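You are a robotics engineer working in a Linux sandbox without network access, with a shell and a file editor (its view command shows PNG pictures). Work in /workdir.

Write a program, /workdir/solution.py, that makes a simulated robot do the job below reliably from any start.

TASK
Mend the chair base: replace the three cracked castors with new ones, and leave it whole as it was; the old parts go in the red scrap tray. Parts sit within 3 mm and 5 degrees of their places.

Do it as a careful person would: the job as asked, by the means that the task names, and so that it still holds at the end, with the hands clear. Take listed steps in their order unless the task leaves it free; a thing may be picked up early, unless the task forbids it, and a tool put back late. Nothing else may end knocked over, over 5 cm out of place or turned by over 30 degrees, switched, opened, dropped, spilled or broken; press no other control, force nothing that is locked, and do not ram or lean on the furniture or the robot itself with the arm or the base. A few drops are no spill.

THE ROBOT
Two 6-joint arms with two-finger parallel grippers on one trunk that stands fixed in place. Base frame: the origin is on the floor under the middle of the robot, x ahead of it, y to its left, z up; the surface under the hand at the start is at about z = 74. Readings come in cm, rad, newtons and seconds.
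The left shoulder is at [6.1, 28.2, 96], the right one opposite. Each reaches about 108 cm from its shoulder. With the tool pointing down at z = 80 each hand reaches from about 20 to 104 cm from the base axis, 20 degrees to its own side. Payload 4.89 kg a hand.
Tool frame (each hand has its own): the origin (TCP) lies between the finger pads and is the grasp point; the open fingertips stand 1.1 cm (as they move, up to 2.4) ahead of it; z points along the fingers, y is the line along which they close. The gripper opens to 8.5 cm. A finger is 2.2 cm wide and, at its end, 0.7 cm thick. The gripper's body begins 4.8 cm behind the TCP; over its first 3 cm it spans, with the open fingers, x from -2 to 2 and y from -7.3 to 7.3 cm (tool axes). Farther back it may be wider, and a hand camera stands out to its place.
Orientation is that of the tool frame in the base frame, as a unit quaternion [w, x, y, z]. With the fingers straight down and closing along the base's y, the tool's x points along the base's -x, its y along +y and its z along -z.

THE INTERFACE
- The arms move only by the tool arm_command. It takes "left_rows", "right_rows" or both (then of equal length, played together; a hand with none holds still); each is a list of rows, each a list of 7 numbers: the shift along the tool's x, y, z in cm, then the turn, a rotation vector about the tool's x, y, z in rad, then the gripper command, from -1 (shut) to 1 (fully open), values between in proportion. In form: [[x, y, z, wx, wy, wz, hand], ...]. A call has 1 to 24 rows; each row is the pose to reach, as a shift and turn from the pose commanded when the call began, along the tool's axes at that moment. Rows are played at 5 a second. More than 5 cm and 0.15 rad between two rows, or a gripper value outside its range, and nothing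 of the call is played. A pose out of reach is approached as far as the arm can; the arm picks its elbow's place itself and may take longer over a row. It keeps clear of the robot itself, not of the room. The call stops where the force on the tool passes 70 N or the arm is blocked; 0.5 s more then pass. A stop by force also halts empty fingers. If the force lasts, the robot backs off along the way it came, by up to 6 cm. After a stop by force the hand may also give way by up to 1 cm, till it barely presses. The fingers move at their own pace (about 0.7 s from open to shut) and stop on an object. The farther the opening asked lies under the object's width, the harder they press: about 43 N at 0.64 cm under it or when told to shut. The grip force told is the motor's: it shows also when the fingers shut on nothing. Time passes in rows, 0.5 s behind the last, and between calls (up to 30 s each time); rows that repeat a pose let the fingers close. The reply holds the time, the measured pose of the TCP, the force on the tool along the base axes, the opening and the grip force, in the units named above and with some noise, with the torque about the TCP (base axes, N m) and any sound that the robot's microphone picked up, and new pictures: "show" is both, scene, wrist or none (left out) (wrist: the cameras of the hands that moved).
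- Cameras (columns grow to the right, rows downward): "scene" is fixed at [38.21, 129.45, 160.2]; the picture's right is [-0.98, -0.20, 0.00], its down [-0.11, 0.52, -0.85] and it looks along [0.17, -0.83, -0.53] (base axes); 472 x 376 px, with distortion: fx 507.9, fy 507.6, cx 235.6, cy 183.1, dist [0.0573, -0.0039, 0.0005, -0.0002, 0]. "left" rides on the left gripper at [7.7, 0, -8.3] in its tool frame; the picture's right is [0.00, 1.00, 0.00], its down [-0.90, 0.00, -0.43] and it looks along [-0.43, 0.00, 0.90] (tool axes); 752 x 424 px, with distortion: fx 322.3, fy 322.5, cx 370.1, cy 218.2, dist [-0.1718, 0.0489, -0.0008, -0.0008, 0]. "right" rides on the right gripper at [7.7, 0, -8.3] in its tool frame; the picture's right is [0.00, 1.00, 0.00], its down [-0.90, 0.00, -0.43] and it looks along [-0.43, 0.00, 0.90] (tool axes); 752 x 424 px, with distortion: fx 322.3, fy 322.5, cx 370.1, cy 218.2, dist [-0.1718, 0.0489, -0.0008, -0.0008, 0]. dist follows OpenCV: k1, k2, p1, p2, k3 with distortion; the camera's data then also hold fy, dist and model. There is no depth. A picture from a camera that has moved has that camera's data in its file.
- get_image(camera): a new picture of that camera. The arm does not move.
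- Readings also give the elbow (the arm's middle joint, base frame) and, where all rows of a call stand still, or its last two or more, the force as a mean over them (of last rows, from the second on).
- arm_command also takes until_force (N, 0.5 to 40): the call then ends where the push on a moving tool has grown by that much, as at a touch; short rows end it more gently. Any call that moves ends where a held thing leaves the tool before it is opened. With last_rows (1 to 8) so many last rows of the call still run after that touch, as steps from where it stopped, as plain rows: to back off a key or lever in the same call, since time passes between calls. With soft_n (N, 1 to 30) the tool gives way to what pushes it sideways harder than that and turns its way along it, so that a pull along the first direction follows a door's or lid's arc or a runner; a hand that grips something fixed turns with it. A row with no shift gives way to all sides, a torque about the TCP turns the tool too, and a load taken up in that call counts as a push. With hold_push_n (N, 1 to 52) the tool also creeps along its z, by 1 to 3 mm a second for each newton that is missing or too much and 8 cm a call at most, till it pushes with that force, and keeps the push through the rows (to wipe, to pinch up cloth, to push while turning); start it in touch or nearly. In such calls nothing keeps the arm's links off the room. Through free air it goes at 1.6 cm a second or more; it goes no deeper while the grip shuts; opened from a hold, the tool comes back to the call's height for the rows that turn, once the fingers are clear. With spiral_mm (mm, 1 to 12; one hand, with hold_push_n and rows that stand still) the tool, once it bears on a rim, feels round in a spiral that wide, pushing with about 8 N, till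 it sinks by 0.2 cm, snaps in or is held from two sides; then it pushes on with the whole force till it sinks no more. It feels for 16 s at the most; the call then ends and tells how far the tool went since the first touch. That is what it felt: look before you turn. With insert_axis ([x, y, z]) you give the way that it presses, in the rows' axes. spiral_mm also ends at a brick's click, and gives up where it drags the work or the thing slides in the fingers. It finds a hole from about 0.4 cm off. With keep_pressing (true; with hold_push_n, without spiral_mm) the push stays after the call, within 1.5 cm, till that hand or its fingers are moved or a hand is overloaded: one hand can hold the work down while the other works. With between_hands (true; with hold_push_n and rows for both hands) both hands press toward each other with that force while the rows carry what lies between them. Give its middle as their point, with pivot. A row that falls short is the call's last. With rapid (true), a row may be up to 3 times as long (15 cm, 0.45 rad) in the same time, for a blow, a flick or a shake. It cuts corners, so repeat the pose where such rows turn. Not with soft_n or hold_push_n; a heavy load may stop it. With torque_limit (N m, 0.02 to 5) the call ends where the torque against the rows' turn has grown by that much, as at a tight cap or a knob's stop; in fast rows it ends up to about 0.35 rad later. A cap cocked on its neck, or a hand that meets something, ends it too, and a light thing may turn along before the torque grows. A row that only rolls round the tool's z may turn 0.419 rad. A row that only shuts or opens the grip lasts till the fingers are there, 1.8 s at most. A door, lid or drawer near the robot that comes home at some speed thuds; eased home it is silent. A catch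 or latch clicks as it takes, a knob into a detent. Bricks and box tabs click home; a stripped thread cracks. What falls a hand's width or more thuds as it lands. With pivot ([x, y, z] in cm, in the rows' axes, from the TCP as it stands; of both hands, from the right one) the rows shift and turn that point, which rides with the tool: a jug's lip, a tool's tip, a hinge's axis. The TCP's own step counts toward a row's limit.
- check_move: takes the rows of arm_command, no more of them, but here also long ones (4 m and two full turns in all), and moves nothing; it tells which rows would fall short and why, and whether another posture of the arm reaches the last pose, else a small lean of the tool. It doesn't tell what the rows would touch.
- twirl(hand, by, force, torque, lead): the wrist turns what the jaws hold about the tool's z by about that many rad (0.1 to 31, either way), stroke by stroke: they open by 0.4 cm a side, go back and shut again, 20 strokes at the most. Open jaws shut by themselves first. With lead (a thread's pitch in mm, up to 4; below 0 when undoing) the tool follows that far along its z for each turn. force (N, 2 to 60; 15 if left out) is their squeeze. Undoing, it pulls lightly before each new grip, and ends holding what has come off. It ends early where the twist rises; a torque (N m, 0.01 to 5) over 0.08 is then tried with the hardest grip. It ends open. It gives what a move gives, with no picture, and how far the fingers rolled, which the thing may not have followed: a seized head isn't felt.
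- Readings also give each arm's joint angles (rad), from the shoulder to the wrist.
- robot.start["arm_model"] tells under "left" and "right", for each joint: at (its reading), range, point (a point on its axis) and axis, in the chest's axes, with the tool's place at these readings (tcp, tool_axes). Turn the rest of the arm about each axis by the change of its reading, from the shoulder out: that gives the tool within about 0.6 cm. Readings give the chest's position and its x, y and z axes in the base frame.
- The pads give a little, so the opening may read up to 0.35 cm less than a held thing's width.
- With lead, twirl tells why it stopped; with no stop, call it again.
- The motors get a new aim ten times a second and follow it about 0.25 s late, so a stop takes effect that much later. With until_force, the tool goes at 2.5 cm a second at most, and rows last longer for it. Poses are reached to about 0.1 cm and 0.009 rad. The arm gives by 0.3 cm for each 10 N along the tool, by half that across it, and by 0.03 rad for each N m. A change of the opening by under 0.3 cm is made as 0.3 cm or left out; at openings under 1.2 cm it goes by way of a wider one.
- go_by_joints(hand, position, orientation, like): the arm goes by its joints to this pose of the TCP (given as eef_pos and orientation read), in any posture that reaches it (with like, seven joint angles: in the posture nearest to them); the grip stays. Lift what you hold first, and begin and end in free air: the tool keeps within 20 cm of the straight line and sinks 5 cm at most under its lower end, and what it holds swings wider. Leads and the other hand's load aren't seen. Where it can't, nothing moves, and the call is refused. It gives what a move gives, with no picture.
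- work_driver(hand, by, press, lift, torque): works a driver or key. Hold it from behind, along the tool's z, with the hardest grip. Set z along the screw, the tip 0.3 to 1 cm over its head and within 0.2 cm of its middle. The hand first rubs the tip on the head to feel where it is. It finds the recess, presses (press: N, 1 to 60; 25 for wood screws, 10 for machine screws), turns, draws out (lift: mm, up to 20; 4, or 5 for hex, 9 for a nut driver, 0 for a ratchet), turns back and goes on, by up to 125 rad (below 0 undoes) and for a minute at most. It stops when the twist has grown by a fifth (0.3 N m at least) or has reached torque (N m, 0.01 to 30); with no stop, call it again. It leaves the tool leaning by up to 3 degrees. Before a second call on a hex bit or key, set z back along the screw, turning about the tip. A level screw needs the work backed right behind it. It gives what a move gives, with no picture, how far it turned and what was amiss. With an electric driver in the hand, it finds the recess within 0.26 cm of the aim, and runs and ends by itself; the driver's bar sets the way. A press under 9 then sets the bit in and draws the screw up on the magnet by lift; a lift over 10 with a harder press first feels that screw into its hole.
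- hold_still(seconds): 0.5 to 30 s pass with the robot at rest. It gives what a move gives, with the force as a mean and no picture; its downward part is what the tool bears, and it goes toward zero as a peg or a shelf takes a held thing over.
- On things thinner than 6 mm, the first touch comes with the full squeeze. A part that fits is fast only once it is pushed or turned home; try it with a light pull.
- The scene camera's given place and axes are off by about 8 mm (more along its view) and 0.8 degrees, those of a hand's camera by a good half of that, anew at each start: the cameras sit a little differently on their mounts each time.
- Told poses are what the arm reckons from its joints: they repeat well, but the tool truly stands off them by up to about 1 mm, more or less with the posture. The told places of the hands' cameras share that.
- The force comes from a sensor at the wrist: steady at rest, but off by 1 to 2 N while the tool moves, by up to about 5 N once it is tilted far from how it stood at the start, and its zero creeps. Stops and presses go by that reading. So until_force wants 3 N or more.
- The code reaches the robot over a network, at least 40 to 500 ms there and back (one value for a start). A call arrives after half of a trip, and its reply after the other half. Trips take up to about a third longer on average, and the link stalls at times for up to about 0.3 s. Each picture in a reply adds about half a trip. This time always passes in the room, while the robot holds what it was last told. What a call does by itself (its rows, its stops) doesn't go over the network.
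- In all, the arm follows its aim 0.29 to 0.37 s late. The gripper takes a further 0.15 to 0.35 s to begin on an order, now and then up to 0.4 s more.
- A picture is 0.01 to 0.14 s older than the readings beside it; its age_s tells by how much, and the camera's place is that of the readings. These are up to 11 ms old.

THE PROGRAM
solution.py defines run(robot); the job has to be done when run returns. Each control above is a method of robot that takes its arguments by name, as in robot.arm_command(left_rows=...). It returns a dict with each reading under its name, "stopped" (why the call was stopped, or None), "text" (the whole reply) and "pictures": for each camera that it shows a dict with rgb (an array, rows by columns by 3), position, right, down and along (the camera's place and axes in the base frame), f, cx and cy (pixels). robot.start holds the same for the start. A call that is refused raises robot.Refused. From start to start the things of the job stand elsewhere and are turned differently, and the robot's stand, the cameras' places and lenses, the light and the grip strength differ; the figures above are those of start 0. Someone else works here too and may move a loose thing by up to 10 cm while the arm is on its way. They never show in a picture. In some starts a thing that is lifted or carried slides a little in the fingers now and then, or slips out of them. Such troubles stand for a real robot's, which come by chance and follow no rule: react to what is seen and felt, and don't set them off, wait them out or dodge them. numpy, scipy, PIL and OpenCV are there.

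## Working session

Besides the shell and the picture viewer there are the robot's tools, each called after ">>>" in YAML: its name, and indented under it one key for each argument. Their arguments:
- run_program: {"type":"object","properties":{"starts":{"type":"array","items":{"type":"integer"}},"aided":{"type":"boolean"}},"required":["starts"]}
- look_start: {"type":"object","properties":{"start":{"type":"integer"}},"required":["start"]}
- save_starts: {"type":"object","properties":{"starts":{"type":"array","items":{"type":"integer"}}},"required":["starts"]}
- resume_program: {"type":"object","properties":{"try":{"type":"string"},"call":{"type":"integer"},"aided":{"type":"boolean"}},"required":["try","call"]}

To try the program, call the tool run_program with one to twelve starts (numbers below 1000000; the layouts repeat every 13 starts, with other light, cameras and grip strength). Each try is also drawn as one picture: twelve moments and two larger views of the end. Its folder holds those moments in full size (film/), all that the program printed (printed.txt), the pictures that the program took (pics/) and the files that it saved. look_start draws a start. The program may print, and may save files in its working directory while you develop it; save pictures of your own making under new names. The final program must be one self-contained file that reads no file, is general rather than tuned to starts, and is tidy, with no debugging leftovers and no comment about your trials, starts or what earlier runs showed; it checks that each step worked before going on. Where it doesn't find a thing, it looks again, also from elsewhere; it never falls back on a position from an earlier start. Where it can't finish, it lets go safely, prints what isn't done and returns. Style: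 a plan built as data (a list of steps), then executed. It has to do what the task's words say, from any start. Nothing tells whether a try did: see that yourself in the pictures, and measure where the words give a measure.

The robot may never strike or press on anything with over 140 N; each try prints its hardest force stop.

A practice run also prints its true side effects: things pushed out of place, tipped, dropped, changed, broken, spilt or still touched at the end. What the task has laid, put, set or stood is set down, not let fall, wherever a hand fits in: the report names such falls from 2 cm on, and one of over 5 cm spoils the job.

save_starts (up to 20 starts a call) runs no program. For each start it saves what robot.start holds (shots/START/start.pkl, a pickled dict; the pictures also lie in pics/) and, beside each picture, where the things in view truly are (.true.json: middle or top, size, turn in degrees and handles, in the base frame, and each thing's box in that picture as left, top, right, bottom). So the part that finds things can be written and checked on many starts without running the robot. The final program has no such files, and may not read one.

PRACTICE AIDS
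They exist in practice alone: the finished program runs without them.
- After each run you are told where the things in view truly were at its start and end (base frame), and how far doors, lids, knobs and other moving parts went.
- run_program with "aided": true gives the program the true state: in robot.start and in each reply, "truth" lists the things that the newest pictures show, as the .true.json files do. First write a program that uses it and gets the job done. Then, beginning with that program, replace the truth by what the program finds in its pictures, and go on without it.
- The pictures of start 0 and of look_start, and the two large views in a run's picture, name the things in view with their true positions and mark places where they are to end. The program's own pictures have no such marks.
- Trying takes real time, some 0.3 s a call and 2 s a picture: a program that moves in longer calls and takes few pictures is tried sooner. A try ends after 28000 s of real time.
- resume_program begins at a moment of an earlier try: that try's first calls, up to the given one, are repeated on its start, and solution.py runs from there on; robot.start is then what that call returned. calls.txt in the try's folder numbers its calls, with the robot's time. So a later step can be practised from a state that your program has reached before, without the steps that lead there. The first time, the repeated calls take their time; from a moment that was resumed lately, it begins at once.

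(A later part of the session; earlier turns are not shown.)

>>> run_program:
  starts: [57,58,59,60,61,62,63,64,65,66,67,68]
  aided: false

```text
start 57: the program ran to its end; ended at 1071 s after 380 calls; force stops 0; side effects: none; picture: runs/019_start57/film.png
truly, at the start (base frame, cm): blue castor middle [58.7, 41.0, 76.3], turned -33.0 degrees; blue castor middle [45.2, 58.4, 76.3], turned -23.0 degrees; blue castor middle [85.1, -3.9, 84.3], turned -90.0 degrees; blue castor middle [85.1, 23.9, 84.3], turned -90.0 degrees; blue castor middle [57.1, 51.7, 76.3], turned -11.0 degrees; cracked castor middle [42.4, 10.0, 84.3], turned -90.0 degrees; cracked castor middle [58.7, -12.4, 84.3], turned -90.0 degrees; cracked castor middle [58.7, 32.4, 84.3], turned -90.0 degrees; scrap tray top [52.0, -28.5, 74.4], turned -90.0 degrees; castor block middle [45.8, 40.0, 75.4], turned -90.0 degrees; chair base leaflet middle [92.0, 49.0, 87.3], turned -91.0 degrees; red scrap tray middle [52.0, -28.5, 76.7], turned -90.0 degrees
truly, at the end (base frame, cm): blue castor middle [58.7, -12.5, 84.3], turned -91.0 degrees; blue castor middle [58.7, 32.4, 84.3], turned -91.0 degrees; blue castor middle [85.1, -3.9, 84.3], turned -90.0 degrees; blue castor middle [85.1, 23.9, 84.3], turned -90.0 degrees; blue castor middle [42.4, 10.0, 84.3], turned -91.0 degrees; cracked castor middle [58.7, -25.1, 76.0], turned 150.0 degrees; cracked castor middle [45.4, -25.3, 76.0], turned -150.0 degrees; cracked castor middle [47.1, -33.1, 76.7], turned 157.0 degrees; scrap tray top [52.0, -28.5, 74.4], turned -90.0 degrees
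scrap the cracked castor of leg 2: no grasp leads to the castor's place (1)
The chair base is mended. (2)

start 58: the program ran to its end; ended at 829 s after 351 calls; force stops 0; side effects: none; picture: runs/019_start58/film.png
truly, at the start (base frame, cm): blue castor middle [66.6, 23.6, 76.3], turned -18.0 degrees; blue castor middle [40.2, 18.6, 76.3], turned -14.0 degrees; blue castor middle [85.1, -3.8, 84.3], turned -90.0 degrees; blue castor middle [85.1, 23.9, 84.3], turned -90.0 degrees; blue castor middle [39.9, 32.2, 76.3], turned -89.0 degrees; cracked castor middle [42.4, 10.0, 84.3], turned -90.0 degrees; cracked castor middle [58.7, -12.4, 84.3], turned -90.0 degrees; cracked castor middle [58.7, 32.5, 84.3], turned -90.0 degrees; scrap tray top [52.0, -28.5, 74.4], turned -90.0 degrees; red scrap tray middle [52.0, -28.5, 76.7], turned -90.0 degrees; castor block middle [45.8, 40.0, 75.4], turned -90.0 degrees; chair base leaflet middle [92.3, 49.3, 87.3], turned -91.0 degrees
truly, at the end (base frame, cm): blue castor middle [58.7, 32.5, 84.3], turned -90.0 degrees; blue castor middle [58.7, -12.4, 84.3], turned -89.0 degrees; blue castor middle [85.1, -3.8, 84.3], turned -90.0 degrees; blue castor middle [85.1, 23.9, 84.3], turned -90.0 degrees; blue castor middle [42.4, 10.0, 84.3], turned -91.0 degrees; cracked castor middle [58.8, -31.8, 76.0], turned 30.0 degrees; cracked castor middle [45.4, -25.3, 76.0], turned -150.0 degrees; cracked castor middle [53.2, -25.1, 76.0], turned 0.0 degrees; scrap tray top [52.0, -28.5, 74.4], turned -90.0 degrees
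scrap the cracked castor of leg 3: the castor did not come out (1)
stand a new castor in leg 2: the castor slipped out of the fingers (2)
The chair base is mended. (3)

start 59: the program ran to its end; ended at 746 s after 323 calls; force stops 0; side effects: none; picture: runs/019_start59/film.png
truly, at the start (base frame, cm): blue castor middle [51.9, 50.4, 76.3], turned -13.0 degrees; blue castor middle [58.8, 5.2, 76.3], turned 54.0 degrees; blue castor middle [95.1, -13.9, 84.3], turned -90.0 degrees; blue castor middle [95.1, 13.9, 84.3], turned -90.0 degrees; blue castor middle [76.2, 14.6, 76.3], turned -176.0 degrees; cracked castor middle [52.4, 0.0, 84.3], turned -90.0 degrees; cracked castor middle [68.7, -22.4, 84.3], turned -90.0 degrees; cracked castor middle [68.7, 22.4, 84.3], turned -90.0 degrees; scrap tray top [62.0, -38.5, 74.4], turned -90.0 degrees; castor block middle [58.8, 23.9, 75.4], turned -100.0 degrees; red scrap tray middle [62.0, -38.5, 76.7], turned -90.0 degrees; chair base leaflet middle [101.6, 39.4, 87.3], turned -88.0 degrees
truly, at the end (base frame, cm): blue castor middle [68.7, -22.4, 84.3], turned -89.0 degrees; blue castor middle [68.7, 22.5, 84.3], turned -90.0 degrees; blue castor middle [95.1, -13.9, 84.3], turned -90.0 degrees; blue castor middle [95.1, 13.9, 84.3], turned -90.0 degrees; blue castor middle [52.4, 0.0, 84.3], turned -90.0 degrees; cracked castor middle [68.5, -35.0, 76.0], turned 150.0 degrees; cracked castor middle [55.3, -35.3, 76.0], turned -150.0 degrees; cracked castor middle [64.6, -42.0, 76.0], turned -180.0 degrees; scrap tray top [62.0, -38.5, 74.4], turned -90.0 degrees
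The chair base is mended. (1)

start 60: the program ran to its end; ended at 733 s after 323 calls; force stops 0; side effects: none; picture: runs/019_start60/film.png
truly, at the start (base frame, cm): blue castor middle [75.5, 17.3, 76.3], turned 168.0 degrees; blue castor middle [74.2, 32.4, 76.3], turned -68.0 degrees; blue castor middle [90.1, -13.9, 84.3], turned -90.0 degrees; blue castor middle [90.1, 13.9, 84.3], turned -90.0 degrees; blue castor middle [47.9, 9.1, 76.3], turned -123.0 degrees; cracked castor middle [47.4, 0.0, 84.3], turned -90.0 degrees; cracked castor middle [63.7, -22.4, 84.3], turned -90.0 degrees; cracked castor middle [63.7, 22.4, 84.3], turned -90.0 degrees; scrap tray top [72.9, -30.6, 74.4], turned -34.0 degrees; castor block middle [50.8, 30.0, 75.4], turned -90.0 degrees; red scrap tray middle [72.9, -30.6, 76.7], turned -34.0 degrees
truly, at the end (base frame, cm): blue castor middle [63.7, 22.4, 84.3], turned -90.0 degrees; blue castor middle [63.7, -22.5, 84.3], turned -91.0 degrees; blue castor middle [90.1, -13.9, 84.3], turned -90.0 degrees; blue castor middle [90.1, 13.9, 84.3], turned -90.0 degrees; blue castor middle [47.4, 0.0, 84.3], turned -90.0 degrees; cracked castor middle [71.5, -37.8, 76.0], turned 25.0 degrees; cracked castor middle [73.3, -21.5, 76.0], turned -155.0 degrees; cracked castor middle [76.8, -30.4, 76.0], turned -125.0 degrees; scrap tray top [72.8, -30.5, 74.4], turned -35.0 degrees
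scrap the cracked castor of leg 4: the castor did not come to rest where it should (1)
The chair base is mended. (2)

start 61: the program ran to its end; ended at 726 s after 311 calls; force stops 0; side effects: none; picture: runs/019_start61/film.png
truly, at the start (base frame, cm): blue castor middle [44.7, 45.1, 76.3], turned 153.0 degrees; blue castor middle [51.8, 30.1, 76.3], turned 42.0 degrees; blue castor middle [80.1, -18.9, 84.3], turned -90.0 degrees; blue castor middle [80.1, 8.9, 84.3], turned -90.0 degrees; blue castor middle [43.5, 5.9, 76.3], turned -180.0 degrees; cracked castor middle [37.4, -5.0, 84.3], turned -90.0 degrees; cracked castor middle [53.7, -27.4, 84.3], turned -90.0 degrees; cracked castor middle [53.7, 17.4, 84.3], turned -90.0 degrees; scrap tray top [47.0, -43.5, 74.4], turned -90.0 degrees; castor block middle [40.8, 25.0, 75.4], turned -90.0 degrees; red scrap tray middle [47.0, -43.5, 76.7], turned -90.0 degrees; chair base leaflet middle [80.0, 34.8, 87.3], turned -91.0 degrees
truly, at the end (base frame, cm): blue castor middle [37.4, -5.0, 84.3], turned -90.0 degrees; blue castor middle [53.7, -27.4, 84.3], turned -90.0 degrees; blue castor middle [80.1, -18.9, 84.3], turned -90.0 degrees; blue castor middle [80.1, 8.9, 84.3], turned -90.0 degrees; blue castor middle [53.7, 17.4, 84.3], turned -90.0 degrees; cracked castor middle [53.7, -46.7, 76.0], turned 30.0 degrees; cracked castor middle [40.4, -40.1, 76.0], turned -150.0 degrees; cracked castor middle [49.6, -40.1, 76.0], turned 0.0 degrees; scrap tray top [47.0, -43.5, 74.4], turned -90.0 degrees
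The chair base is mended. (1)

start 62: the program ran to its end; ended at 766 s after 333 calls; force stops 0; side effects: none; picture: runs/019_start62/film.png
truly, at the start (base frame, cm): blue castor middle [86.5, 32.2, 76.3], turned -71.0 degrees; blue castor middle [62.5, 44.2, 76.3], turned 57.0 degrees; blue castor middle [95.1, -8.9, 84.3], turned -90.0 degrees; blue castor middle [95.1, 18.9, 84.3], turned -90.0 degrees; blue castor middle [77.1, 21.0, 76.3], turned 22.0 degrees; cracked castor middle [52.4, 5.0, 84.3], turned -90.0 degrees; cracked castor middle [68.7, -17.4, 84.3], turned -90.0 degrees; cracked castor middle [68.7, 27.4, 84.3], turned -90.0 degrees; scrap tray top [62.0, -33.5, 74.4], turned -90.0 degrees; red scrap tray middle [62.0, -33.5, 76.7], turned -90.0 degrees; castor block middle [55.4, 36.4, 75.4], turned -93.0 degrees
truly, at the end (base frame, cm): blue castor middle [68.7, -17.4, 84.3], turned -90.0 degrees; blue castor middle [68.7, 27.4, 84.3], turned -91.0 degrees; blue castor middle [95.1, -8.9, 84.3], turned -90.0 degrees; blue castor middle [95.1, 18.9, 84.3], turned -90.0 degrees; blue castor middle [52.4, 5.0, 84.3], turned -90.0 degrees; cracked castor middle [68.6, -36.6, 76.0], turned 30.0 degrees; cracked castor middle [55.4, -30.2, 76.0], turned -150.0 degrees; cracked castor middle [63.3, -30.2, 76.0], turned 0.0 degrees; scrap tray top [62.0, -33.5, 74.4], turned -90.0 degrees
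The chair base is mended. (1)

start 63: the program ran to its end; ended at 740 s after 310 calls; force stops 0; side effects: none; picture: runs/019_start63/film.png
truly, at the start (base frame, cm): blue castor middle [47.2, 55.1, 76.3], turned -158.0 degrees; blue castor middle [65.9, 18.1, 76.3], turned -22.0 degrees; blue castor middle [85.1, -8.8, 84.3], turned -90.0 degrees; blue castor middle [85.1, 18.9, 84.3], turned -90.0 degrees; blue castor middle [57.5, 36.7, 76.3], turned -144.0 degrees; cracked castor middle [42.4, 5.0, 84.3], turned -90.0 degrees; cracked castor middle [58.7, -17.4, 84.3], turned -90.0 degrees; cracked castor middle [58.7, 27.5, 84.3], turned -90.0 degrees; scrap tray top [64.5, -22.2, 74.4], turned 136.0 degrees; castor block middle [45.8, 35.0, 75.4], turned -90.0 degrees; red scrap tray middle [64.5, -22.2, 76.7], turned 136.0 degrees; chair base leaflet middle [92.9, 44.3, 87.3], turned -91.0 degrees
truly, at the end (base frame, cm): blue castor middle [42.4, 5.0, 84.3], turned -90.0 degrees; blue castor middle [58.7, 27.5, 84.3], turned -91.0 degrees; blue castor middle [85.1, -8.8, 84.3], turned -90.0 degrees; blue castor middle [85.1, 18.9, 84.3], turned -90.0 degrees; blue castor middle [58.7, -17.5, 84.3], turned -91.0 degrees; cracked castor middle [66.8, -15.1, 76.0], turned -164.0 degrees; cracked castor middle [57.6, -24.9, 76.0], turned -104.0 degrees; cracked castor middle [68.2, -23.8, 76.0], turned 106.0 degrees; scrap tray top [64.7, -22.3, 74.4], turned 136.0 degrees
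The chair base is mended. (1)

start 64: the program ran to its end; ended at 818 s after 352 calls; force stops 0; side effects: none; picture: runs/019_start64/film.png
truly, at the start (base frame, cm): blue castor middle [58.5, 43.0, 76.3], turned 166.0 degrees; blue castor middle [51.8, 6.4, 76.3], turned 58.0 degrees; blue castor middle [85.1, -13.9, 84.3], turned -90.0 degrees; blue castor middle [85.1, 13.9, 84.3], turned -90.0 degrees; blue castor middle [57.2, 31.3, 76.3], turned 79.0 degrees; cracked castor middle [42.4, 0.0, 84.3], turned -90.0 degrees; cracked castor middle [58.7, -22.4, 84.3], turned -90.0 degrees; cracked castor middle [58.7, 22.4, 84.3], turned -90.0 degrees; scrap tray top [52.0, -38.5, 74.4], turned -90.0 degrees; red scrap tray middle [52.0, -38.5, 76.7], turned -90.0 degrees; castor block middle [45.8, 30.0, 75.4], turned -90.0 degrees; chair base leaflet middle [92.9, 39.0, 87.3], turned -90.0 degrees
truly, at the end (base frame, cm): blue castor middle [58.7, -22.5, 84.3], turned -91.0 degrees; blue castor middle [58.7, 22.4, 84.3], turned -90.0 degrees; blue castor middle [85.1, -13.9, 84.3], turned -90.0 degrees; blue castor middle [85.1, 13.9, 84.3], turned -90.0 degrees; blue castor middle [42.4, 0.0, 84.3], turned -91.0 degrees; cracked castor middle [58.6, -41.8, 76.0], turned 30.0 degrees; cracked castor middle [45.3, -35.3, 76.0], turned -150.0 degrees; cracked castor middle [54.7, -35.0, 76.0], turned 0.0 degrees; scrap tray top [52.0, -38.5, 74.4], turned -90.0 degrees
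stand a new castor in leg 3: the castor no longer lies as it did (1)
The chair base is mended. (2)

start 65: the program ran to its end; ended at 711 s after 295 calls; force stops 0; side effects: none; picture: runs/019_start65/film.png
truly, at the start (base frame, cm): blue castor middle [69.1, 48.8, 76.3], turned -36.0 degrees; blue castor middle [49.5, 16.0, 76.3], turned 172.0 degrees; blue castor middle [90.1, -8.9, 84.3], turned -90.0 degrees; blue castor middle [90.1, 18.9, 84.3], turned -90.0 degrees; blue castor middle [52.3, -5.6, 76.3], turned -162.0 degrees; cracked castor middle [47.4, 5.0, 84.3], turned -90.0 degrees; cracked castor middle [63.7, -17.4, 84.3], turned -90.0 degrees; cracked castor middle [63.7, 27.4, 84.3], turned -90.0 degrees; scrap tray top [57.0, -33.5, 74.4], turned -90.0 degrees; castor block middle [50.8, 35.0, 75.4], turned -90.0 degrees; red scrap tray middle [57.0, -33.5, 76.7], turned -90.0 degrees; chair base leaflet middle [94.8, 44.4, 87.3], turned -93.0 degrees
truly, at the end (base frame, cm): blue castor middle [47.4, 5.0, 84.3], turned -90.0 degrees; blue castor middle [63.7, -17.5, 84.3], turned -91.0 degrees; blue castor middle [90.1, -8.9, 84.3], turned -90.0 degrees; blue castor middle [90.1, 18.9, 84.3], turned -90.0 degrees; blue castor middle [63.7, 27.5, 84.3], turned -89.0 degrees; cracked castor middle [63.6, -30.1, 76.0], turned 150.0 degrees; cracked castor middle [50.4, -30.3, 76.0], turned -150.0 degrees; cracked castor middle [54.7, -36.9, 76.0], turned -180.0 degrees; scrap tray top [57.0, -33.5, 74.4], turned -90.0 degrees
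The chair base is mended. (1)

start 66: the program ran to its end; ended at 958 s after 459 calls; force stops 0; side effects: none; picture: runs/019_start66/film.png
truly, at the start (base frame, cm): blue castor middle [53.3, 32.1, 76.3], turned -26.0 degrees; blue castor middle [43.9, 27.7, 78.1], turned 97.0 degrees; blue castor middle [85.1, -13.9, 84.3], turned -90.0 degrees; blue castor middle [85.1, 13.9, 84.3], turned -90.0 degrees; blue castor middle [72.6, 18.4, 76.3], turned -144.0 degrees; cracked castor middle [42.4, 0.0, 84.3], turned -90.0 degrees; cracked castor middle [58.7, -22.4, 84.3], turned -90.0 degrees; cracked castor middle [58.7, 22.4, 84.3], turned -90.0 degrees; scrap tray top [57.8, -32.3, 74.4], turned -56.0 degrees; red scrap tray middle [57.8, -32.3, 76.7], turned -56.0 degrees; castor block middle [42.4, 32.3, 75.4], turned -96.0 degrees
truly, at the end (base frame, cm): blue castor middle [42.4, 0.0, 84.3], turned -91.0 degrees; blue castor middle [58.7, -22.5, 84.3], turned -90.0 degrees; blue castor middle [85.1, -13.9, 84.3], turned -90.0 degrees; blue castor middle [85.1, 13.9, 84.3], turned -90.0 degrees; blue castor middle [58.7, 22.4, 84.3], turned -91.0 degrees; cracked castor middle [65.1, -31.3, 76.0], turned 64.0 degrees; cracked castor middle [50.4, -33.3, 76.0], turned -116.0 degrees; cracked castor middle [57.8, -36.6, 76.0], turned -146.0 degrees; scrap tray top [57.8, -32.3, 74.4], turned -56.0 degrees
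stand a new castor in leg 3: the stem did not find the hole (1)
The chair base is mended. (2)

start 67: the program ran to its end; ended at 755 s after 336 calls; force stops 0; side effects: none; picture: runs/019_start67/film.png
truly, at the start (base frame, cm): blue castor middle [42.6, 4.3, 76.3], turned -14.0 degrees; blue castor middle [70.4, 9.5, 76.3], turned 29.0 degrees; blue castor middle [85.1, -18.8, 84.3], turned -90.0 degrees; blue castor middle [85.1, 8.9, 84.3], turned -90.0 degrees; blue castor middle [52.2, 2.8, 76.3], turned 59.0 degrees; cracked castor middle [42.4, -5.0, 84.3], turned -90.0 degrees; cracked castor middle [58.7, -27.4, 84.3], turned -90.0 degrees; cracked castor middle [58.7, 17.5, 84.3], turned -90.0 degrees; scrap tray top [64.0, -36.5, 74.4], turned -145.0 degrees; red scrap tray middle [64.0, -36.5, 76.7], turned -145.0 degrees; castor block middle [45.8, 25.0, 75.4], turned -90.0 degrees
truly, at the end (base frame, cm): blue castor middle [58.7, -27.4, 84.3], turned -90.0 degrees; blue castor middle [42.4, -5.0, 84.3], turned -90.0 degrees; blue castor middle [85.1, -18.8, 84.3], turned -90.0 degrees; blue castor middle [85.1, 8.9, 84.3], turned -90.0 degrees; blue castor middle [58.7, 17.4, 84.3], turned -91.0 degrees; cracked castor middle [57.3, -33.7, 76.0], turned -115.0 degrees; cracked castor middle [65.2, -44.0, 76.0], turned -25.0 degrees; cracked castor middle [62.8, -30.4, 76.0], turned -85.0 degrees; scrap tray top [64.0, -36.5, 74.4], turned -145.0 degrees
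The chair base is mended. (1)

start 68: the program ran to its end; ended at 747 s after 300 calls; force stops 0; side effects: none; picture: runs/019_start68/film.png
truly, at the start (base frame, cm): blue castor middle [59.7, 38.8, 76.3], turned -179.0 degrees; blue castor middle [76.5, 23.5, 76.3], turned 158.0 degrees; blue castor middle [90.1, -23.9, 84.3], turned -90.0 degrees; blue castor middle [90.1, 3.9, 84.3], turned -90.0 degrees; blue castor middle [50.6, -0.4, 76.3], turned 170.0 degrees; cracked castor middle [47.4, -10.0, 84.3], turned -90.0 degrees; cracked castor middle [63.7, -32.4, 84.3], turned -90.0 degrees; cracked castor middle [63.7, 12.4, 84.3], turned -90.0 degrees; scrap tray top [57.0, -48.5, 74.4], turned -90.0 degrees; castor block middle [50.8, 20.0, 75.4], turned -90.0 degrees; chair base leaflet middle [92.8, 29.2, 87.3], turned -92.0 degrees; red scrap tray middle [57.0, -48.5, 76.7], turned -90.0 degrees
truly, at the end (base frame, cm): blue castor middle [63.7, -32.5, 84.3], turned -91.0 degrees; blue castor middle [47.4, -10.0, 84.3], turned -90.0 degrees; blue castor middle [90.1, -23.9, 84.3], turned -90.0 degrees; blue castor middle [90.1, 3.9, 84.3], turned -90.0 degrees; blue castor middle [63.7, 12.4, 84.3], turned -90.0 degrees; cracked castor middle [63.6, -51.7, 76.0], turned 30.0 degrees; cracked castor middle [50.4, -45.3, 76.0], turned -150.0 degrees; cracked castor middle [54.8, -52.2, 76.0], turned -180.0 degrees; scrap tray top [57.0, -48.5, 74.4], turned -90.0 degrees
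The chair base is mended. (1)
```

```bash
cd /workdir && ls && cat build.sh && wc -l src/*.py && cat dev/lg.sh
```

```text
__pycache__
a.png
b.png
build.sh
dev
m_scene.png
m_w.png
pics
runs
shots
solution.py
src
src_v1
src_v2
start0
summ.py
#!/bin/sh
cd /workdir
cat src/*.py > solution.py
for f in "$@"; do cat dev/$f.py >> solution.py; done
python3 -m py_compile solution.py && (python3 -m pyflakes solution.py 2>/dev/null; wc -l solution.py)
  225 src/a_shapes.py
  312 src/b_vision.py
  274 src/c_world.py
  187 src/d_arm.py
  199 src/e_plan.py
  512 src/f_job.py
 1709 total
#!/bin/sh
# usage: lg.sh run from to
grep -v "\]    \." runs/$1/log.txt | grep -v "confirm tray.*True\|confirm block.*True\|confirm.* None\|confirm cracked" | sed 's/_run_module_as_main _run_code <module> run carry_out//; s/array//g; s/  */ /g; s/\[ /[/g' | awk -v a=$2 -v b=$3 '{n=substr($1,3)+0; if (n>=a && n<=b) print}' | cut -c1-${4:-200}
```

```bash
cd /workdir && cat src/f_job.py
```

```text
# -------------------------------------------------------------------- the job
# A view is (x, y, z of the point looked at; the tool's yaw and lean; the camera's
# distance).  Points count from the hub's foot; the right arm mirrors y and yaw.

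SURVEY = [(-8, 22, 0, 0, 10, 48), (-5, 40, 0, -25, 0, 45), (-8, 8, 6, -90, 0, 30),
          (-8, 0, 6, 0, -10, 32), (-10, 12, 6, 80, 10, 30)]
WIDER_SURVEY = [(-12, 45, 0, 70, -10, 40), (15, 20, 0, 60, -20, 42), (20, 8, 0, -20, -40, 42),
                (12, 25, 0, -90, -10, 42), (-12, 35, 0, -80, -10, 40), (-12, 15, 0, 0, -25, 36)]
OVERVIEWS = [(62, 15, 0, 0, 0, 55), (55, 30, 0, -60, -10, 55), (70, 10, 0, 0, -25, 55)]
GLANCES = [(0, -25), (-70, -5), (70, -5), (0, 0), (0, -45), (-70, -40), (70, -40)]
SEARCH = [(0, 0), (0.3, 0), (-0.3, 0), (0, 0.3), (0, -0.3), (0.6, 0), (-0.6, 0),
          (0.4, 0.35), (-0.4, -0.35), (0.4, -0.35), (-0.4, 0.35)]
ATTEMPTS, ROUNDS = 5, 3

Step = namedtuple("Step", "words action socket", defaults=[None])


def viewpoint(target, yaw, lean, distance):
    """The tool's pose that has the hand camera look at a point."""
    return shift(*target) @ spin(z=yaw) @ spin(y=lean) @ DOWN @ shift(*(-CAMERA - distance * CAMERA_AXIS))


class Job:
    def __init__(self, robot):
        self.robot, self.world = robot, World()
        self.arms = [Arm(robot, "left"), Arm(robot, "right")]
        self.arm = self.arms[0]     # the one at work; the other is parked
        self.planner = Planner(self.world, self.arms)
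        self.setbacks = 0           # in a row
        self.focus = None           # where to look after a setback
        self.seen_to = []           # castors that need not be set down again

    # ---- getting about

    def way_to(self, arm, end):
        trip = arm, arm.pose, end, hand_balls(max(arm.width, arm.opening), arm.grasp), self.world.obstacles()
        loaded = arm.grasp is not None
        legs = None if loaded else self.planner.route(*trip)
        return self.planner.way_out(*trip, loaded) if legs is None else legs

    def travel(self, arm, end):
        """Take an arm to a pose, with the other one parked."""
        self.park(next(other for other in self.arms if other is not arm))
        self.arm, legs = arm, self.way_to(arm, end)
        if legs is None:
            self.park(arm)
            legs = self.way_to(arm, end)
        if legs is None:
            raise Setback(f"the {arm.hand} arm has no clear way")
        arm.go(*legs)
        arm.arrived = end

    def park(self, arm):
        if close(arm.pose, arm.parked, 3.0, 10):
            return
        legs = self.way_to(arm, arm.parked)
        if legs is None:
            arm.follow(arm.sweep(arm.pose, arm.arrived, 1.0), until_force=10)
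            legs = self.way_to(arm, arm.parked)
        if legs is None:
            raise Setback(f"the {arm.hand} arm is hemmed in")
        arm.go(*legs)
        arm.arrived = arm.parked

    def back_off(self, arm):
        """Open the fingers and draw them away along themselves, as far as there is room."""
        arm.grasp = self.world.held = None
        arm.grip(GAPE)
        start, solids = arm.pose, self.world.obstacles()
        for distance in np.linspace(STANDOFF, 1.0, 4):
            way = line(start, start @ shift(z=-distance))
            if self.planner.is_clear(arm, start, way, HAND_BALLS, solids):
                arm.follow(way)
                return

    # ---- looking

    def shots_from(self, arm, poses):
        """A shot from each of the poses that the arm can get to."""
        for pose in poses:
            balls, solids = hand_balls(max(arm.width, arm.opening), arm.grasp), self.world.obstacles()
            roomy = arm.room(pose[None], balls, solids, self.world.top) > BERTH
            if roomy and self.planner.route(arm, arm.parked, pose, balls, solids) is not None:
                with suppress(HeldUp):
                    self.travel(arm, pose)
                    yield arm.shot()

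    def tour(self, views, origin):
        for arm in sorted(self.arms, key=lambda arm: arm is not self.arm):
            arm.opening = FULL_OPENING
            yield from self.shots_from(arm, [viewpoint(origin + (x, y * arm.side, z), yaw * arm.side, lean, distance)
                                             for x, y, z, yaw, lean, distance in views])

    def look_again(self, place):
        """Look at a place from several sides, and make out afresh what lies there."""
        arm, world = self.arm, self.world
        x, y, _ = place - arm.shoulder
        target, swing = (*place[:2], world.top), np.degrees(np.arctan2(y, x))
        poses = [viewpoint(target, swing + yaw, lean, 36) @ shift(x=-3) for yaw, lean in GLANCES]
        shots = list(islice(self.shots_from(arm, poses), 4))
        world.loose = [castor for castor in world.loose if norm(castor.place - target) > 8 or world.scrapped(castor)]
        if shots:
            world.update(shots, [thing for thing in world.scene if norm(thing.place - target) > 20])

    def survey(self):
        """Find the base, what sits in it and what lies round it."""
        world = self.world
        if not world.base and not world.find_base([arm.shot() for arm in self.arms]):
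            if not any(world.find_base([shot]) for shot in self.tour(OVERVIEWS, BENCH_ABOUT * UP)):
                raise Setback("the chair base is not in sight")
        views = SURVEY + WIDER_SURVEY * bool(world.bench)
        shots = list(self.tour(views, world.base.place))
        world.calibrate(shots)
        world.map_bench(shots)
        if not all(socket.castor for socket in world.sockets):
            raise Setback("not every castor on the base could be made out")
        world.update(shots)
        self.find_missing(NUMBERS, [WIDER_SURVEY, SURVEY])

    def find_missing(self, kinds, tours=(SURVEY, WIDER_SURVEY)):
        shots = []
        for views in tours:
            if set(kinds) & set(self.world.missing):
                self.lay_aside()
                shots += self.tour(views, self.world.base.place)
                self.world.update(shots)

    def measure_grasp(self, arm, shot):
        """Fit the new castor in the hand to a shot, in the ways in which it can slide between the pads."""
        axle = inv(arm.grasp)[:3, 1]
        by_treads = abs(axle[1]) < 0.5
        frame = spin(y=np.degrees(np.arctan2(axle[0], axle[2])) * by_treads)
        leeway = np.array([0.4, 0.03, 0.4, 0.3, 6, 8 if by_treads else 0.3])
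        shots, known = [shot.of_hand(frame)], inv(arm.grasp @ frame)
        castor = Thing("new", known)
        matcher = Matcher(castor, shots, [])
        centred = matcher.climb(known, leeway * (1, 0, not by_treads, 0, 0, 0), 3)
        fits = []
        for seed in [known, *(centred @ spin(y=turn) for turn in (0, -12, 12, -25, 25)), *matcher.stem_ways(centred)]:
            castor.pose = seed
            support, share = fit_edges(shots, [castor], {castor: leeway}, (12, 6, 3, 2), stems=True)
            expected = close(castor.pose, known, 0.2, 3) * 0.03 + close(castor.pose, known, 1.5, 20) * 0.03
            fits.append((support * (1 + expected), share, castor.pose))
        _, share, pose = max(fits, key=lambda fit: fit[0])
        if share < 0.45 or not close(pose, known, 1.5, 20):
            raise Setback("the castor does not sit in the hand as it should")
        arm.grasp = inv(frame @ pose)

    # ---- handling castors

    def take_hold(self, arm, castor, grasp):
        """Go to a castor, look whether it is still there, and close the fingers on it."""
        arm.opening, planned = GAPE, castor.pose
        self.planner.failed.append(planned @ grasp)
        self.focus = castor.place
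        self.travel(arm, planned @ grasp @ shift(z=-STANDOFF))
        if castor in self.world.loose:
            if self.world.confirm(castor, [arm.shot()]) is False or not close(castor.pose, planned, 0.7, 1):
                raise Setback("the castor no longer lies as it did")
        tool = castor.pose @ grasp
        arm.go([tool @ shift(z=-back) for back in np.arange(STANDOFF - 1, -0.5, -1)], until_force=8)
        arm.settle(tool)
        arm.grip(0.0)
        if not 4.3 < arm.width < 5.3:
            raise Setback("the fingers did not close on the wheels")
        self.planner.failed.pop()

    def pick_up(self, move):
        arm, castor, world = move.arm, move.castor, self.world
        self.take_hold(arm, castor, move.grasp)
        if castor in world.loose:
            world.loose.remove(castor)
        else:
            self.pull_out(arm, next(socket for socket in world.sockets if socket.castor is castor))
        arm.grasp, world.held = move.grasp, castor

    def pull_out(self, arm, socket):
        start, socket.fast = arm.pose, False
        for _ in range(8):
            arm.nudge(0.3)
            if arm.pose[2, 3] > start[2, 3] + 0.45:
                break
        arm.go(line(arm.pose, raised(start, STEM_LENGTH + 0.6), 0.4))
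        if arm.width < 4.3 or self.is_walled_in(arm, start[:3, 1]):
            arm.follow(line(arm.pose, start, 0.2), until_force=4)
            raise Setback("the castor did not come out")
        socket.castor = None

    def fetch(self, castors, grasps, goals):
        """Pick up one of the castors so that it can be taken to a goal, by way of the bench if need be."""
        for _ in range(3):
            move = next(self.planner.moves(castors, grasps, goals), None)
            if move:
                return self.pick_up(move)
            self.shift_closer(castors, grasps, goals)
            castors = self.world.lying_about(castors[0].kind)
        raise Setback("no grasp leads to the castor's place")

    def shift_closer(self, castors, grasps, goals):
        """Lay one of the castors in the open, if possible so that a hand can take it on to a goal."""
        planner = self.planner

        def leads_on(move):
            lies, move.castor.pose = move.castor.pose, move.goal
            onward = any(planner.moves([move.castor], grasps, goals))
            move.castor.pose = lies
            return onward

        moves = [move for castor in castors
                 for move in islice(planner.moves([castor], ALL_GRASPS, planner.bench_goals(castor)), 20)]
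        if not moves:
            raise Setback("no castor can be got hold of")
        move = next(filter(leads_on, moves), moves[0])
        self.pick_up(move)
        self.set_down([Choice(nudged(move.goal, np.r_[np.zeros(5), turn]), abs(turn)) for turn in (0, -10, 10)])
        self.look_again(move.goal[:3, 3])

    def pick_up_fallen(self, goals):
        """Take up a cracked castor that fell into the tray, to set it down properly; whether there was one to take."""
        fallen = [castor for castor in self.world.loose if self.world.scrapped(castor) and castor not in self.seen_to]
        move = next(self.planner.moves(fallen, ALL_GRASPS, goals), None)
        self.seen_to += [move.castor] if move else fallen
        if move:
            self.pick_up(move)
        return move is not None

    def goal_in_reach(self, goals):
        """The best of the goals for the castor as it is held now."""
        arm, planner = self.arm, self.planner
        found = planner.pairings(arm, self.world.held, [Choice(arm.grasp, 0.0)], goals)
        balls, solids = hand_balls(arm.width, arm.grasp), self.world.obstacles()
        for _, move in sorted(found, key=lambda entry: entry[0])[:6]:
            if planner.way_out(arm, arm.pose, planner.hover(move.goal) @ arm.grasp, balls, solids) is not None:
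                return move.goal
        return None

    def carry(self, goals):
        """Bring the held castor over the best of the goals, and tell which that is."""
        arm, goal = self.arm, self.goal_in_reach(goals)
        if goal is None:
            raise Setback("the castor can't be brought to its place as it is held")
        self.planner.failed.append(goal @ arm.grasp)
        self.focus = None
        self.travel(arm, self.planner.hover(goal) @ arm.grasp)
        self.planner.failed.pop()
        return goal

    def aim(self, goals):
        """Carry the held castor over a goal, and again if it is seen to have slid on the way."""
        for _ in range(4):
            goal, grasp = self.carry(goals), self.arm.grasp
            self.measure_grasp(self.arm, self.arm.shot())
            if close(self.arm.grasp, grasp, 0.4, 5):
                return goal
        raise Setback("the castor keeps sliding in the fingers")

    def set_down(self, goals):
        """Lower the held castor till it touches, and let go."""
        arm, world, castor = self.arm, self.world, self.world.held
        goal = castor.pose = self.carry(goals)
        if world.in_tray(castor):
            tray = world.props["tray"]
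            planned = tray.pose
            if world.confirm(tray, [arm.shot()]) is False or not close(tray.pose, planned, 0.7, 4):
                raise Setback("the tray no longer stands where it did")
        tool = goal @ arm.grasp
        self.planner.failed.append(tool)
        arm.settle(self.planner.hover(goal) @ arm.grasp)
        start = arm.pose
        free = (arm.follow(line(start, raised(tool, 1.2)), until_force=5)
                and arm.follow(line(arm.pose, raised(tool, -2.0), 0.14), until_force=4))
        if free or arm.pose[2, 3] > tool[2, 3] + 1.3 + min(self.setbacks, 2):
            arm.go(line(arm.pose, start))
            raise Setback("the castor did not come to rest where it should")
        self.planner.failed.pop()
        world.loose.append(castor)
        self.seen_to.append(castor)
        self.focus = castor.place
        self.back_off(arm)
        if world.confirm(castor, [arm.shot()]) is False:
            raise Setback("the castor did not stay where it was laid")

    def lay_aside(self):
        """Free the hand of the castor that it may hold."""
        castor = self.world.held
        if castor:
            castor.pose = self.arm.pose @ inv(self.arm.grasp)
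            self.set_down(self.planner.bench_goals(castor))
            self.look_again(castor.place)

    def feel_in(self, arm, seated):
        """Lower the stem with a light push, giving way sideways; how far it stays short of home."""
        bias, force = arm.nudge(), np.zeros(3)
        for _ in range(26):
            short = arm.pose[2, 3] - seated[2, 3]
            if force[2] > 4.5 and (norm(force[:2]) < 1.0 or short < 0.5):
                break
            inside = short < STEM_LENGTH - 0.5 and force[2] < 2
            sink = 0.3 if inside and short > 0.35 else np.clip(0.025 * (6 - force[2]), 0.0, 0.12)
            force = arm.nudge(-sink, 2 * force) - bias
            if short < -0.7:
                break
        return arm.pose[2, 3] - seated[2, 3]

    def is_walled_in(self, arm, direction):
        """Take the push off the stem, and feel for the hole's wall to both sides."""
        arm.nudge(0.12)
        ahead, behind, _ = [arm.feel(distance * direction) @ direction for distance in (0.3, -0.6, 0.3)]
        return behind - ahead > 4.5

    def push_home(self, arm, limit, depth):
        """Push down in small steps till the stem snaps in, the limit or the depth is reached; then ease off."""
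        bias, start, force = arm.nudge(), arm.pose, np.zeros(3)
        for _ in range(20):
            force = arm.nudge(-0.25, force) - bias
            if "snap" in str(arm.reply.get("heard")) or force[2] > limit or arm.pose[2, 3] < start[2, 3] - depth:
                break
        for _ in range(5):
            if force[2] > 2.5:
                force = arm.nudge(0.035 * force[2], force) - bias
        return bias

    def holds_fast(self, arm, bias):
        """Try the castor with a light pull."""
        start, force = arm.pose, np.zeros(3)
        for _ in range(9):
            force = arm.nudge(0.14, force) - bias
            risen = arm.pose[2, 3] - start[2, 3]
            if force[2] < -6 or risen > 0.4:
                break
        arm.nudge(0.03 * force[2] if force[2] < -6 else -risen)
        return force[2] < -6

    # ---- the steps of the plan

    def scrap(self, socket=None):
        """Take the socket's cracked castor to the tray; without a socket, those that lie about."""
        world = self.world
        for _ in range(NUMBERS["cracked"] + 1):
            self.find_missing(["tray", "cracked"])
            if "tray" not in world.props:
                raise Setback("the scrap tray is not in sight")
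            goals = self.planner.tray_goals()
            if world.held and (world.held.kind == "new" or self.goal_in_reach(goals) is None):
                self.lay_aside()
            if not world.held:
                if socket and socket.holds("cracked"):
                    self.fetch([socket.castor], FACE_GRASPS, goals)
                elif world.lying_about("cracked"):
                    self.fetch(world.lying_about("cracked"), ALL_GRASPS, goals)
                elif not self.pick_up_fallen(goals):
                    break
            self.set_down(goals)
        if "cracked" in world.missing and not socket:
            raise Setback("a cracked castor is not in sight")

    def stand(self, socket):
        """Stand a new castor in the socket."""
        world, goals = self.world, self.planner.socket_goals(socket)
        if not socket.holds("new"):
            self.find_missing(["new"])
        if socket.holds("new"):
            return
        if socket.castor:
            raise Setback("the cracked castor is still in the socket")
        self.lay_aside()
        if not world.lying_about("new"):
            raise Setback("no new castor is in sight")
        self.fetch(world.lying_about("new"), FITTING_GRASPS, goals)
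        arm, castor, goal = self.arm, world.held, self.aim(goals)
        self.planner.failed.append(goal @ arm.grasp)
        for along, across in SEARCH:
            closing = (goal @ arm.grasp)[:3, 1] * (1, 1, 0)
            closing /= norm(closing)
            seated = shift(*(across * closing + along * np.cross(UP, closing))) @ goal @ arm.grasp
            arm.go(line(arm.pose, raised(seated, STEM_LENGTH + 0.35), 0.4), until_force=5)
            arm.settle(raised(seated, STEM_LENGTH + 0.35))
            short = self.feel_in(arm, seated)
            if abs(short) < 0.7 and self.is_walled_in(arm, closing):
                break
            arm.go(line(arm.pose, raised(arm.pose, STEM_LENGTH + 0.7 - short), 0.4))
            self.measure_grasp(arm, arm.shot())
        else:
            raise Setback("the stem did not find the hole")
        self.planner.failed.pop()
        castor.pose, socket.castor = goal, castor
        self.back_off(arm)

    def press(self, socket):
        """Take the standing castor from above, turn it as the old one was turned and press it home."""
        self.stand(socket)
        if socket.fast:
            return
        castor, planner = socket.castor, self.planner
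        yaw, solids, options = heading(castor.pose), self.world.obstacles(castor), []
        turn = wrapped(socket.heading - yaw)
        for arm, grasp, by in product(self.arms, PRESSING_GRASPS, (turn, turn - np.copysign(360, turn))):
            yaws = np.linspace(yaw, yaw + by, int(abs(by) / 6) + 2)
            tools = np.array([raised(socket.seat(angle), 0.15) @ grasp for angle in yaws])
            if arm.room(tools, hand_balls(5.0), solids, self.world.top).min() > LEAST_GAP:
                cost = planner.costs(arm, tools[[0, -1]], solids).sum() + abs(by) / 180 + (arm is not self.arm)
                options.append((cost, arm, grasp, tools))
        cost, arm, grasp, tools = min(options, key=lambda option: option[0], default=(np.inf,) * 4)
        if cost == np.inf:
            raise Setback("no hand can get at the castor from above")
        castor.pose = raised(socket.seat(yaw), 0.1)
        self.take_hold(arm, castor, grasp)
        arm.go(tools)
        arm.settle(tools[-1])
        castor.pose = socket.seat(socket.heading)
        socket.fast = self.holds_fast(arm, self.push_home(arm, 45, 0.5))
        self.back_off(arm)
        if not socket.fast:
            self.press_with_fingertips(arm, castor.pose @ grasp)
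            self.take_hold(arm, castor, grasp)
            socket.fast = self.holds_fast(arm, arm.nudge())
            self.back_off(arm)
        if not socket.fast:
            raise Setback("the castor did not snap in")

    def press_with_fingertips(self, arm, tool):
        """Press on top of both wheels, harder than a grip on their faces could."""
        start, onto = arm.pose, raised(tool, WHEEL_RADIUS + fingertip(2.4) + 0.8)
        arm.grip(2.4)
        arm.go(line(start, onto, 0.5), until_force=8)
        self.push_home(arm, 58, 1.3)
        arm.go(line(arm.pose, start))

    def inspect(self):
        """Look the work over; what is amiss goes into the next plan."""
        world = self.world
        self.lay_aside()
        shots = list(self.tour(SURVEY, world.base.place))
        for socket in world.sockets:
            if socket.mended:
                seen = Matcher(socket.castor, shots, world.scene).agreement(socket.castor.pose) > 0.3
                socket.fast = seen and abs(wrapped(world.measure_heading(socket, shots) - socket.heading)) < 4
        world.update(shots)

    def withdraw(self):
        arm = self.arm
        if self.world.held and self.setbacks > 2:
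            arm.follow(line(arm.pose, raised(arm.pose, self.world.top - arm.pose[2, 3]), 0.3), until_force=4)
            self.back_off(arm)
        self.lay_aside()
        for arm in sorted(self.arms, key=lambda arm: arm is not self.arm):
            self.park(arm)

    def recover(self):
        """After a setback: get an empty hand free, and look afresh at the place where it happened."""
        arm = self.arm
        place = arm.pose[:3, 3] if self.focus is None else self.focus
        if arm.grasp is None or arm.width < 4.0:
            self.back_off(arm)
        if self.world.bench:
            self.look_again(place)

    def attempt(self, step):
        """Do a step, in several attempts if need be; whether it worked."""
        self.setbacks = min(self.setbacks, 1)
        for _ in range(ATTEMPTS):
            try:
                if self.setbacks:
                    with suppress(Setback):
                        self.recover()
                step.action(self, step.socket) if step.socket else step.action(self)
            except Setback as setback:
                print(f"{step.words}: {setback}")
                self.setbacks += 1
                self.planner.berth = WIDE_BERTH if isinstance(setback, HeldUp) else BERTH
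            else:
                self.setbacks, self.planner.berth = 0, BERTH
                return True
        return False

    def carry_out(self, plan):
        """Do the steps in turn, but go no further at a socket where one has failed."""
        failed = []
        for step in plan:
            if not (step.socket and step.socket in failed) and not self.attempt(step):
                failed.append(step.socket)
        return not failed


def mending_plan(world):
    """What is still to do: old castors out first, which leaves the most room, then the new ones in."""
    sockets = sorted((socket for socket in world.sockets if not socket.mended), key=lambda socket: socket.mouth[1])
    plan = [Step(f"scrap the cracked castor of leg {socket.number + 1}", Job.scrap, socket)
            for socket in sockets if socket.holds("cracked")]
    if len(plan) + sum(map(world.scrapped, world.loose)) < NUMBERS["cracked"]:
        plan.append(Step("scrap the cracked castors that have strayed", Job.scrap))
    for socket in sockets:
        if not socket.holds("new"):
            plan.append(Step(f"stand a new castor in leg {socket.number + 1}", Job.stand, socket))
        plan.append(Step(f"press the castor of leg {socket.number + 1} home", Job.press, socket))
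    return plan


def run(robot):
    job = Job(robot)
    plan = [Step("survey the bench", Job.survey)]
    if job.carry_out(plan):
        plan = mending_plan(job.world)
        for _ in range(ROUNDS):
            if plan:
                job.carry_out(plan + [Step("look the work over", Job.inspect)])
                plan = mending_plan(job.world)
    ending = [Step("take the hands away", Job.withdraw)]
    undone = plan if job.carry_out(ending) else plan + ending
    print("\n".join(f"NOT DONE: {step.words}" for step in undone) or "The chair base is mended.")
```

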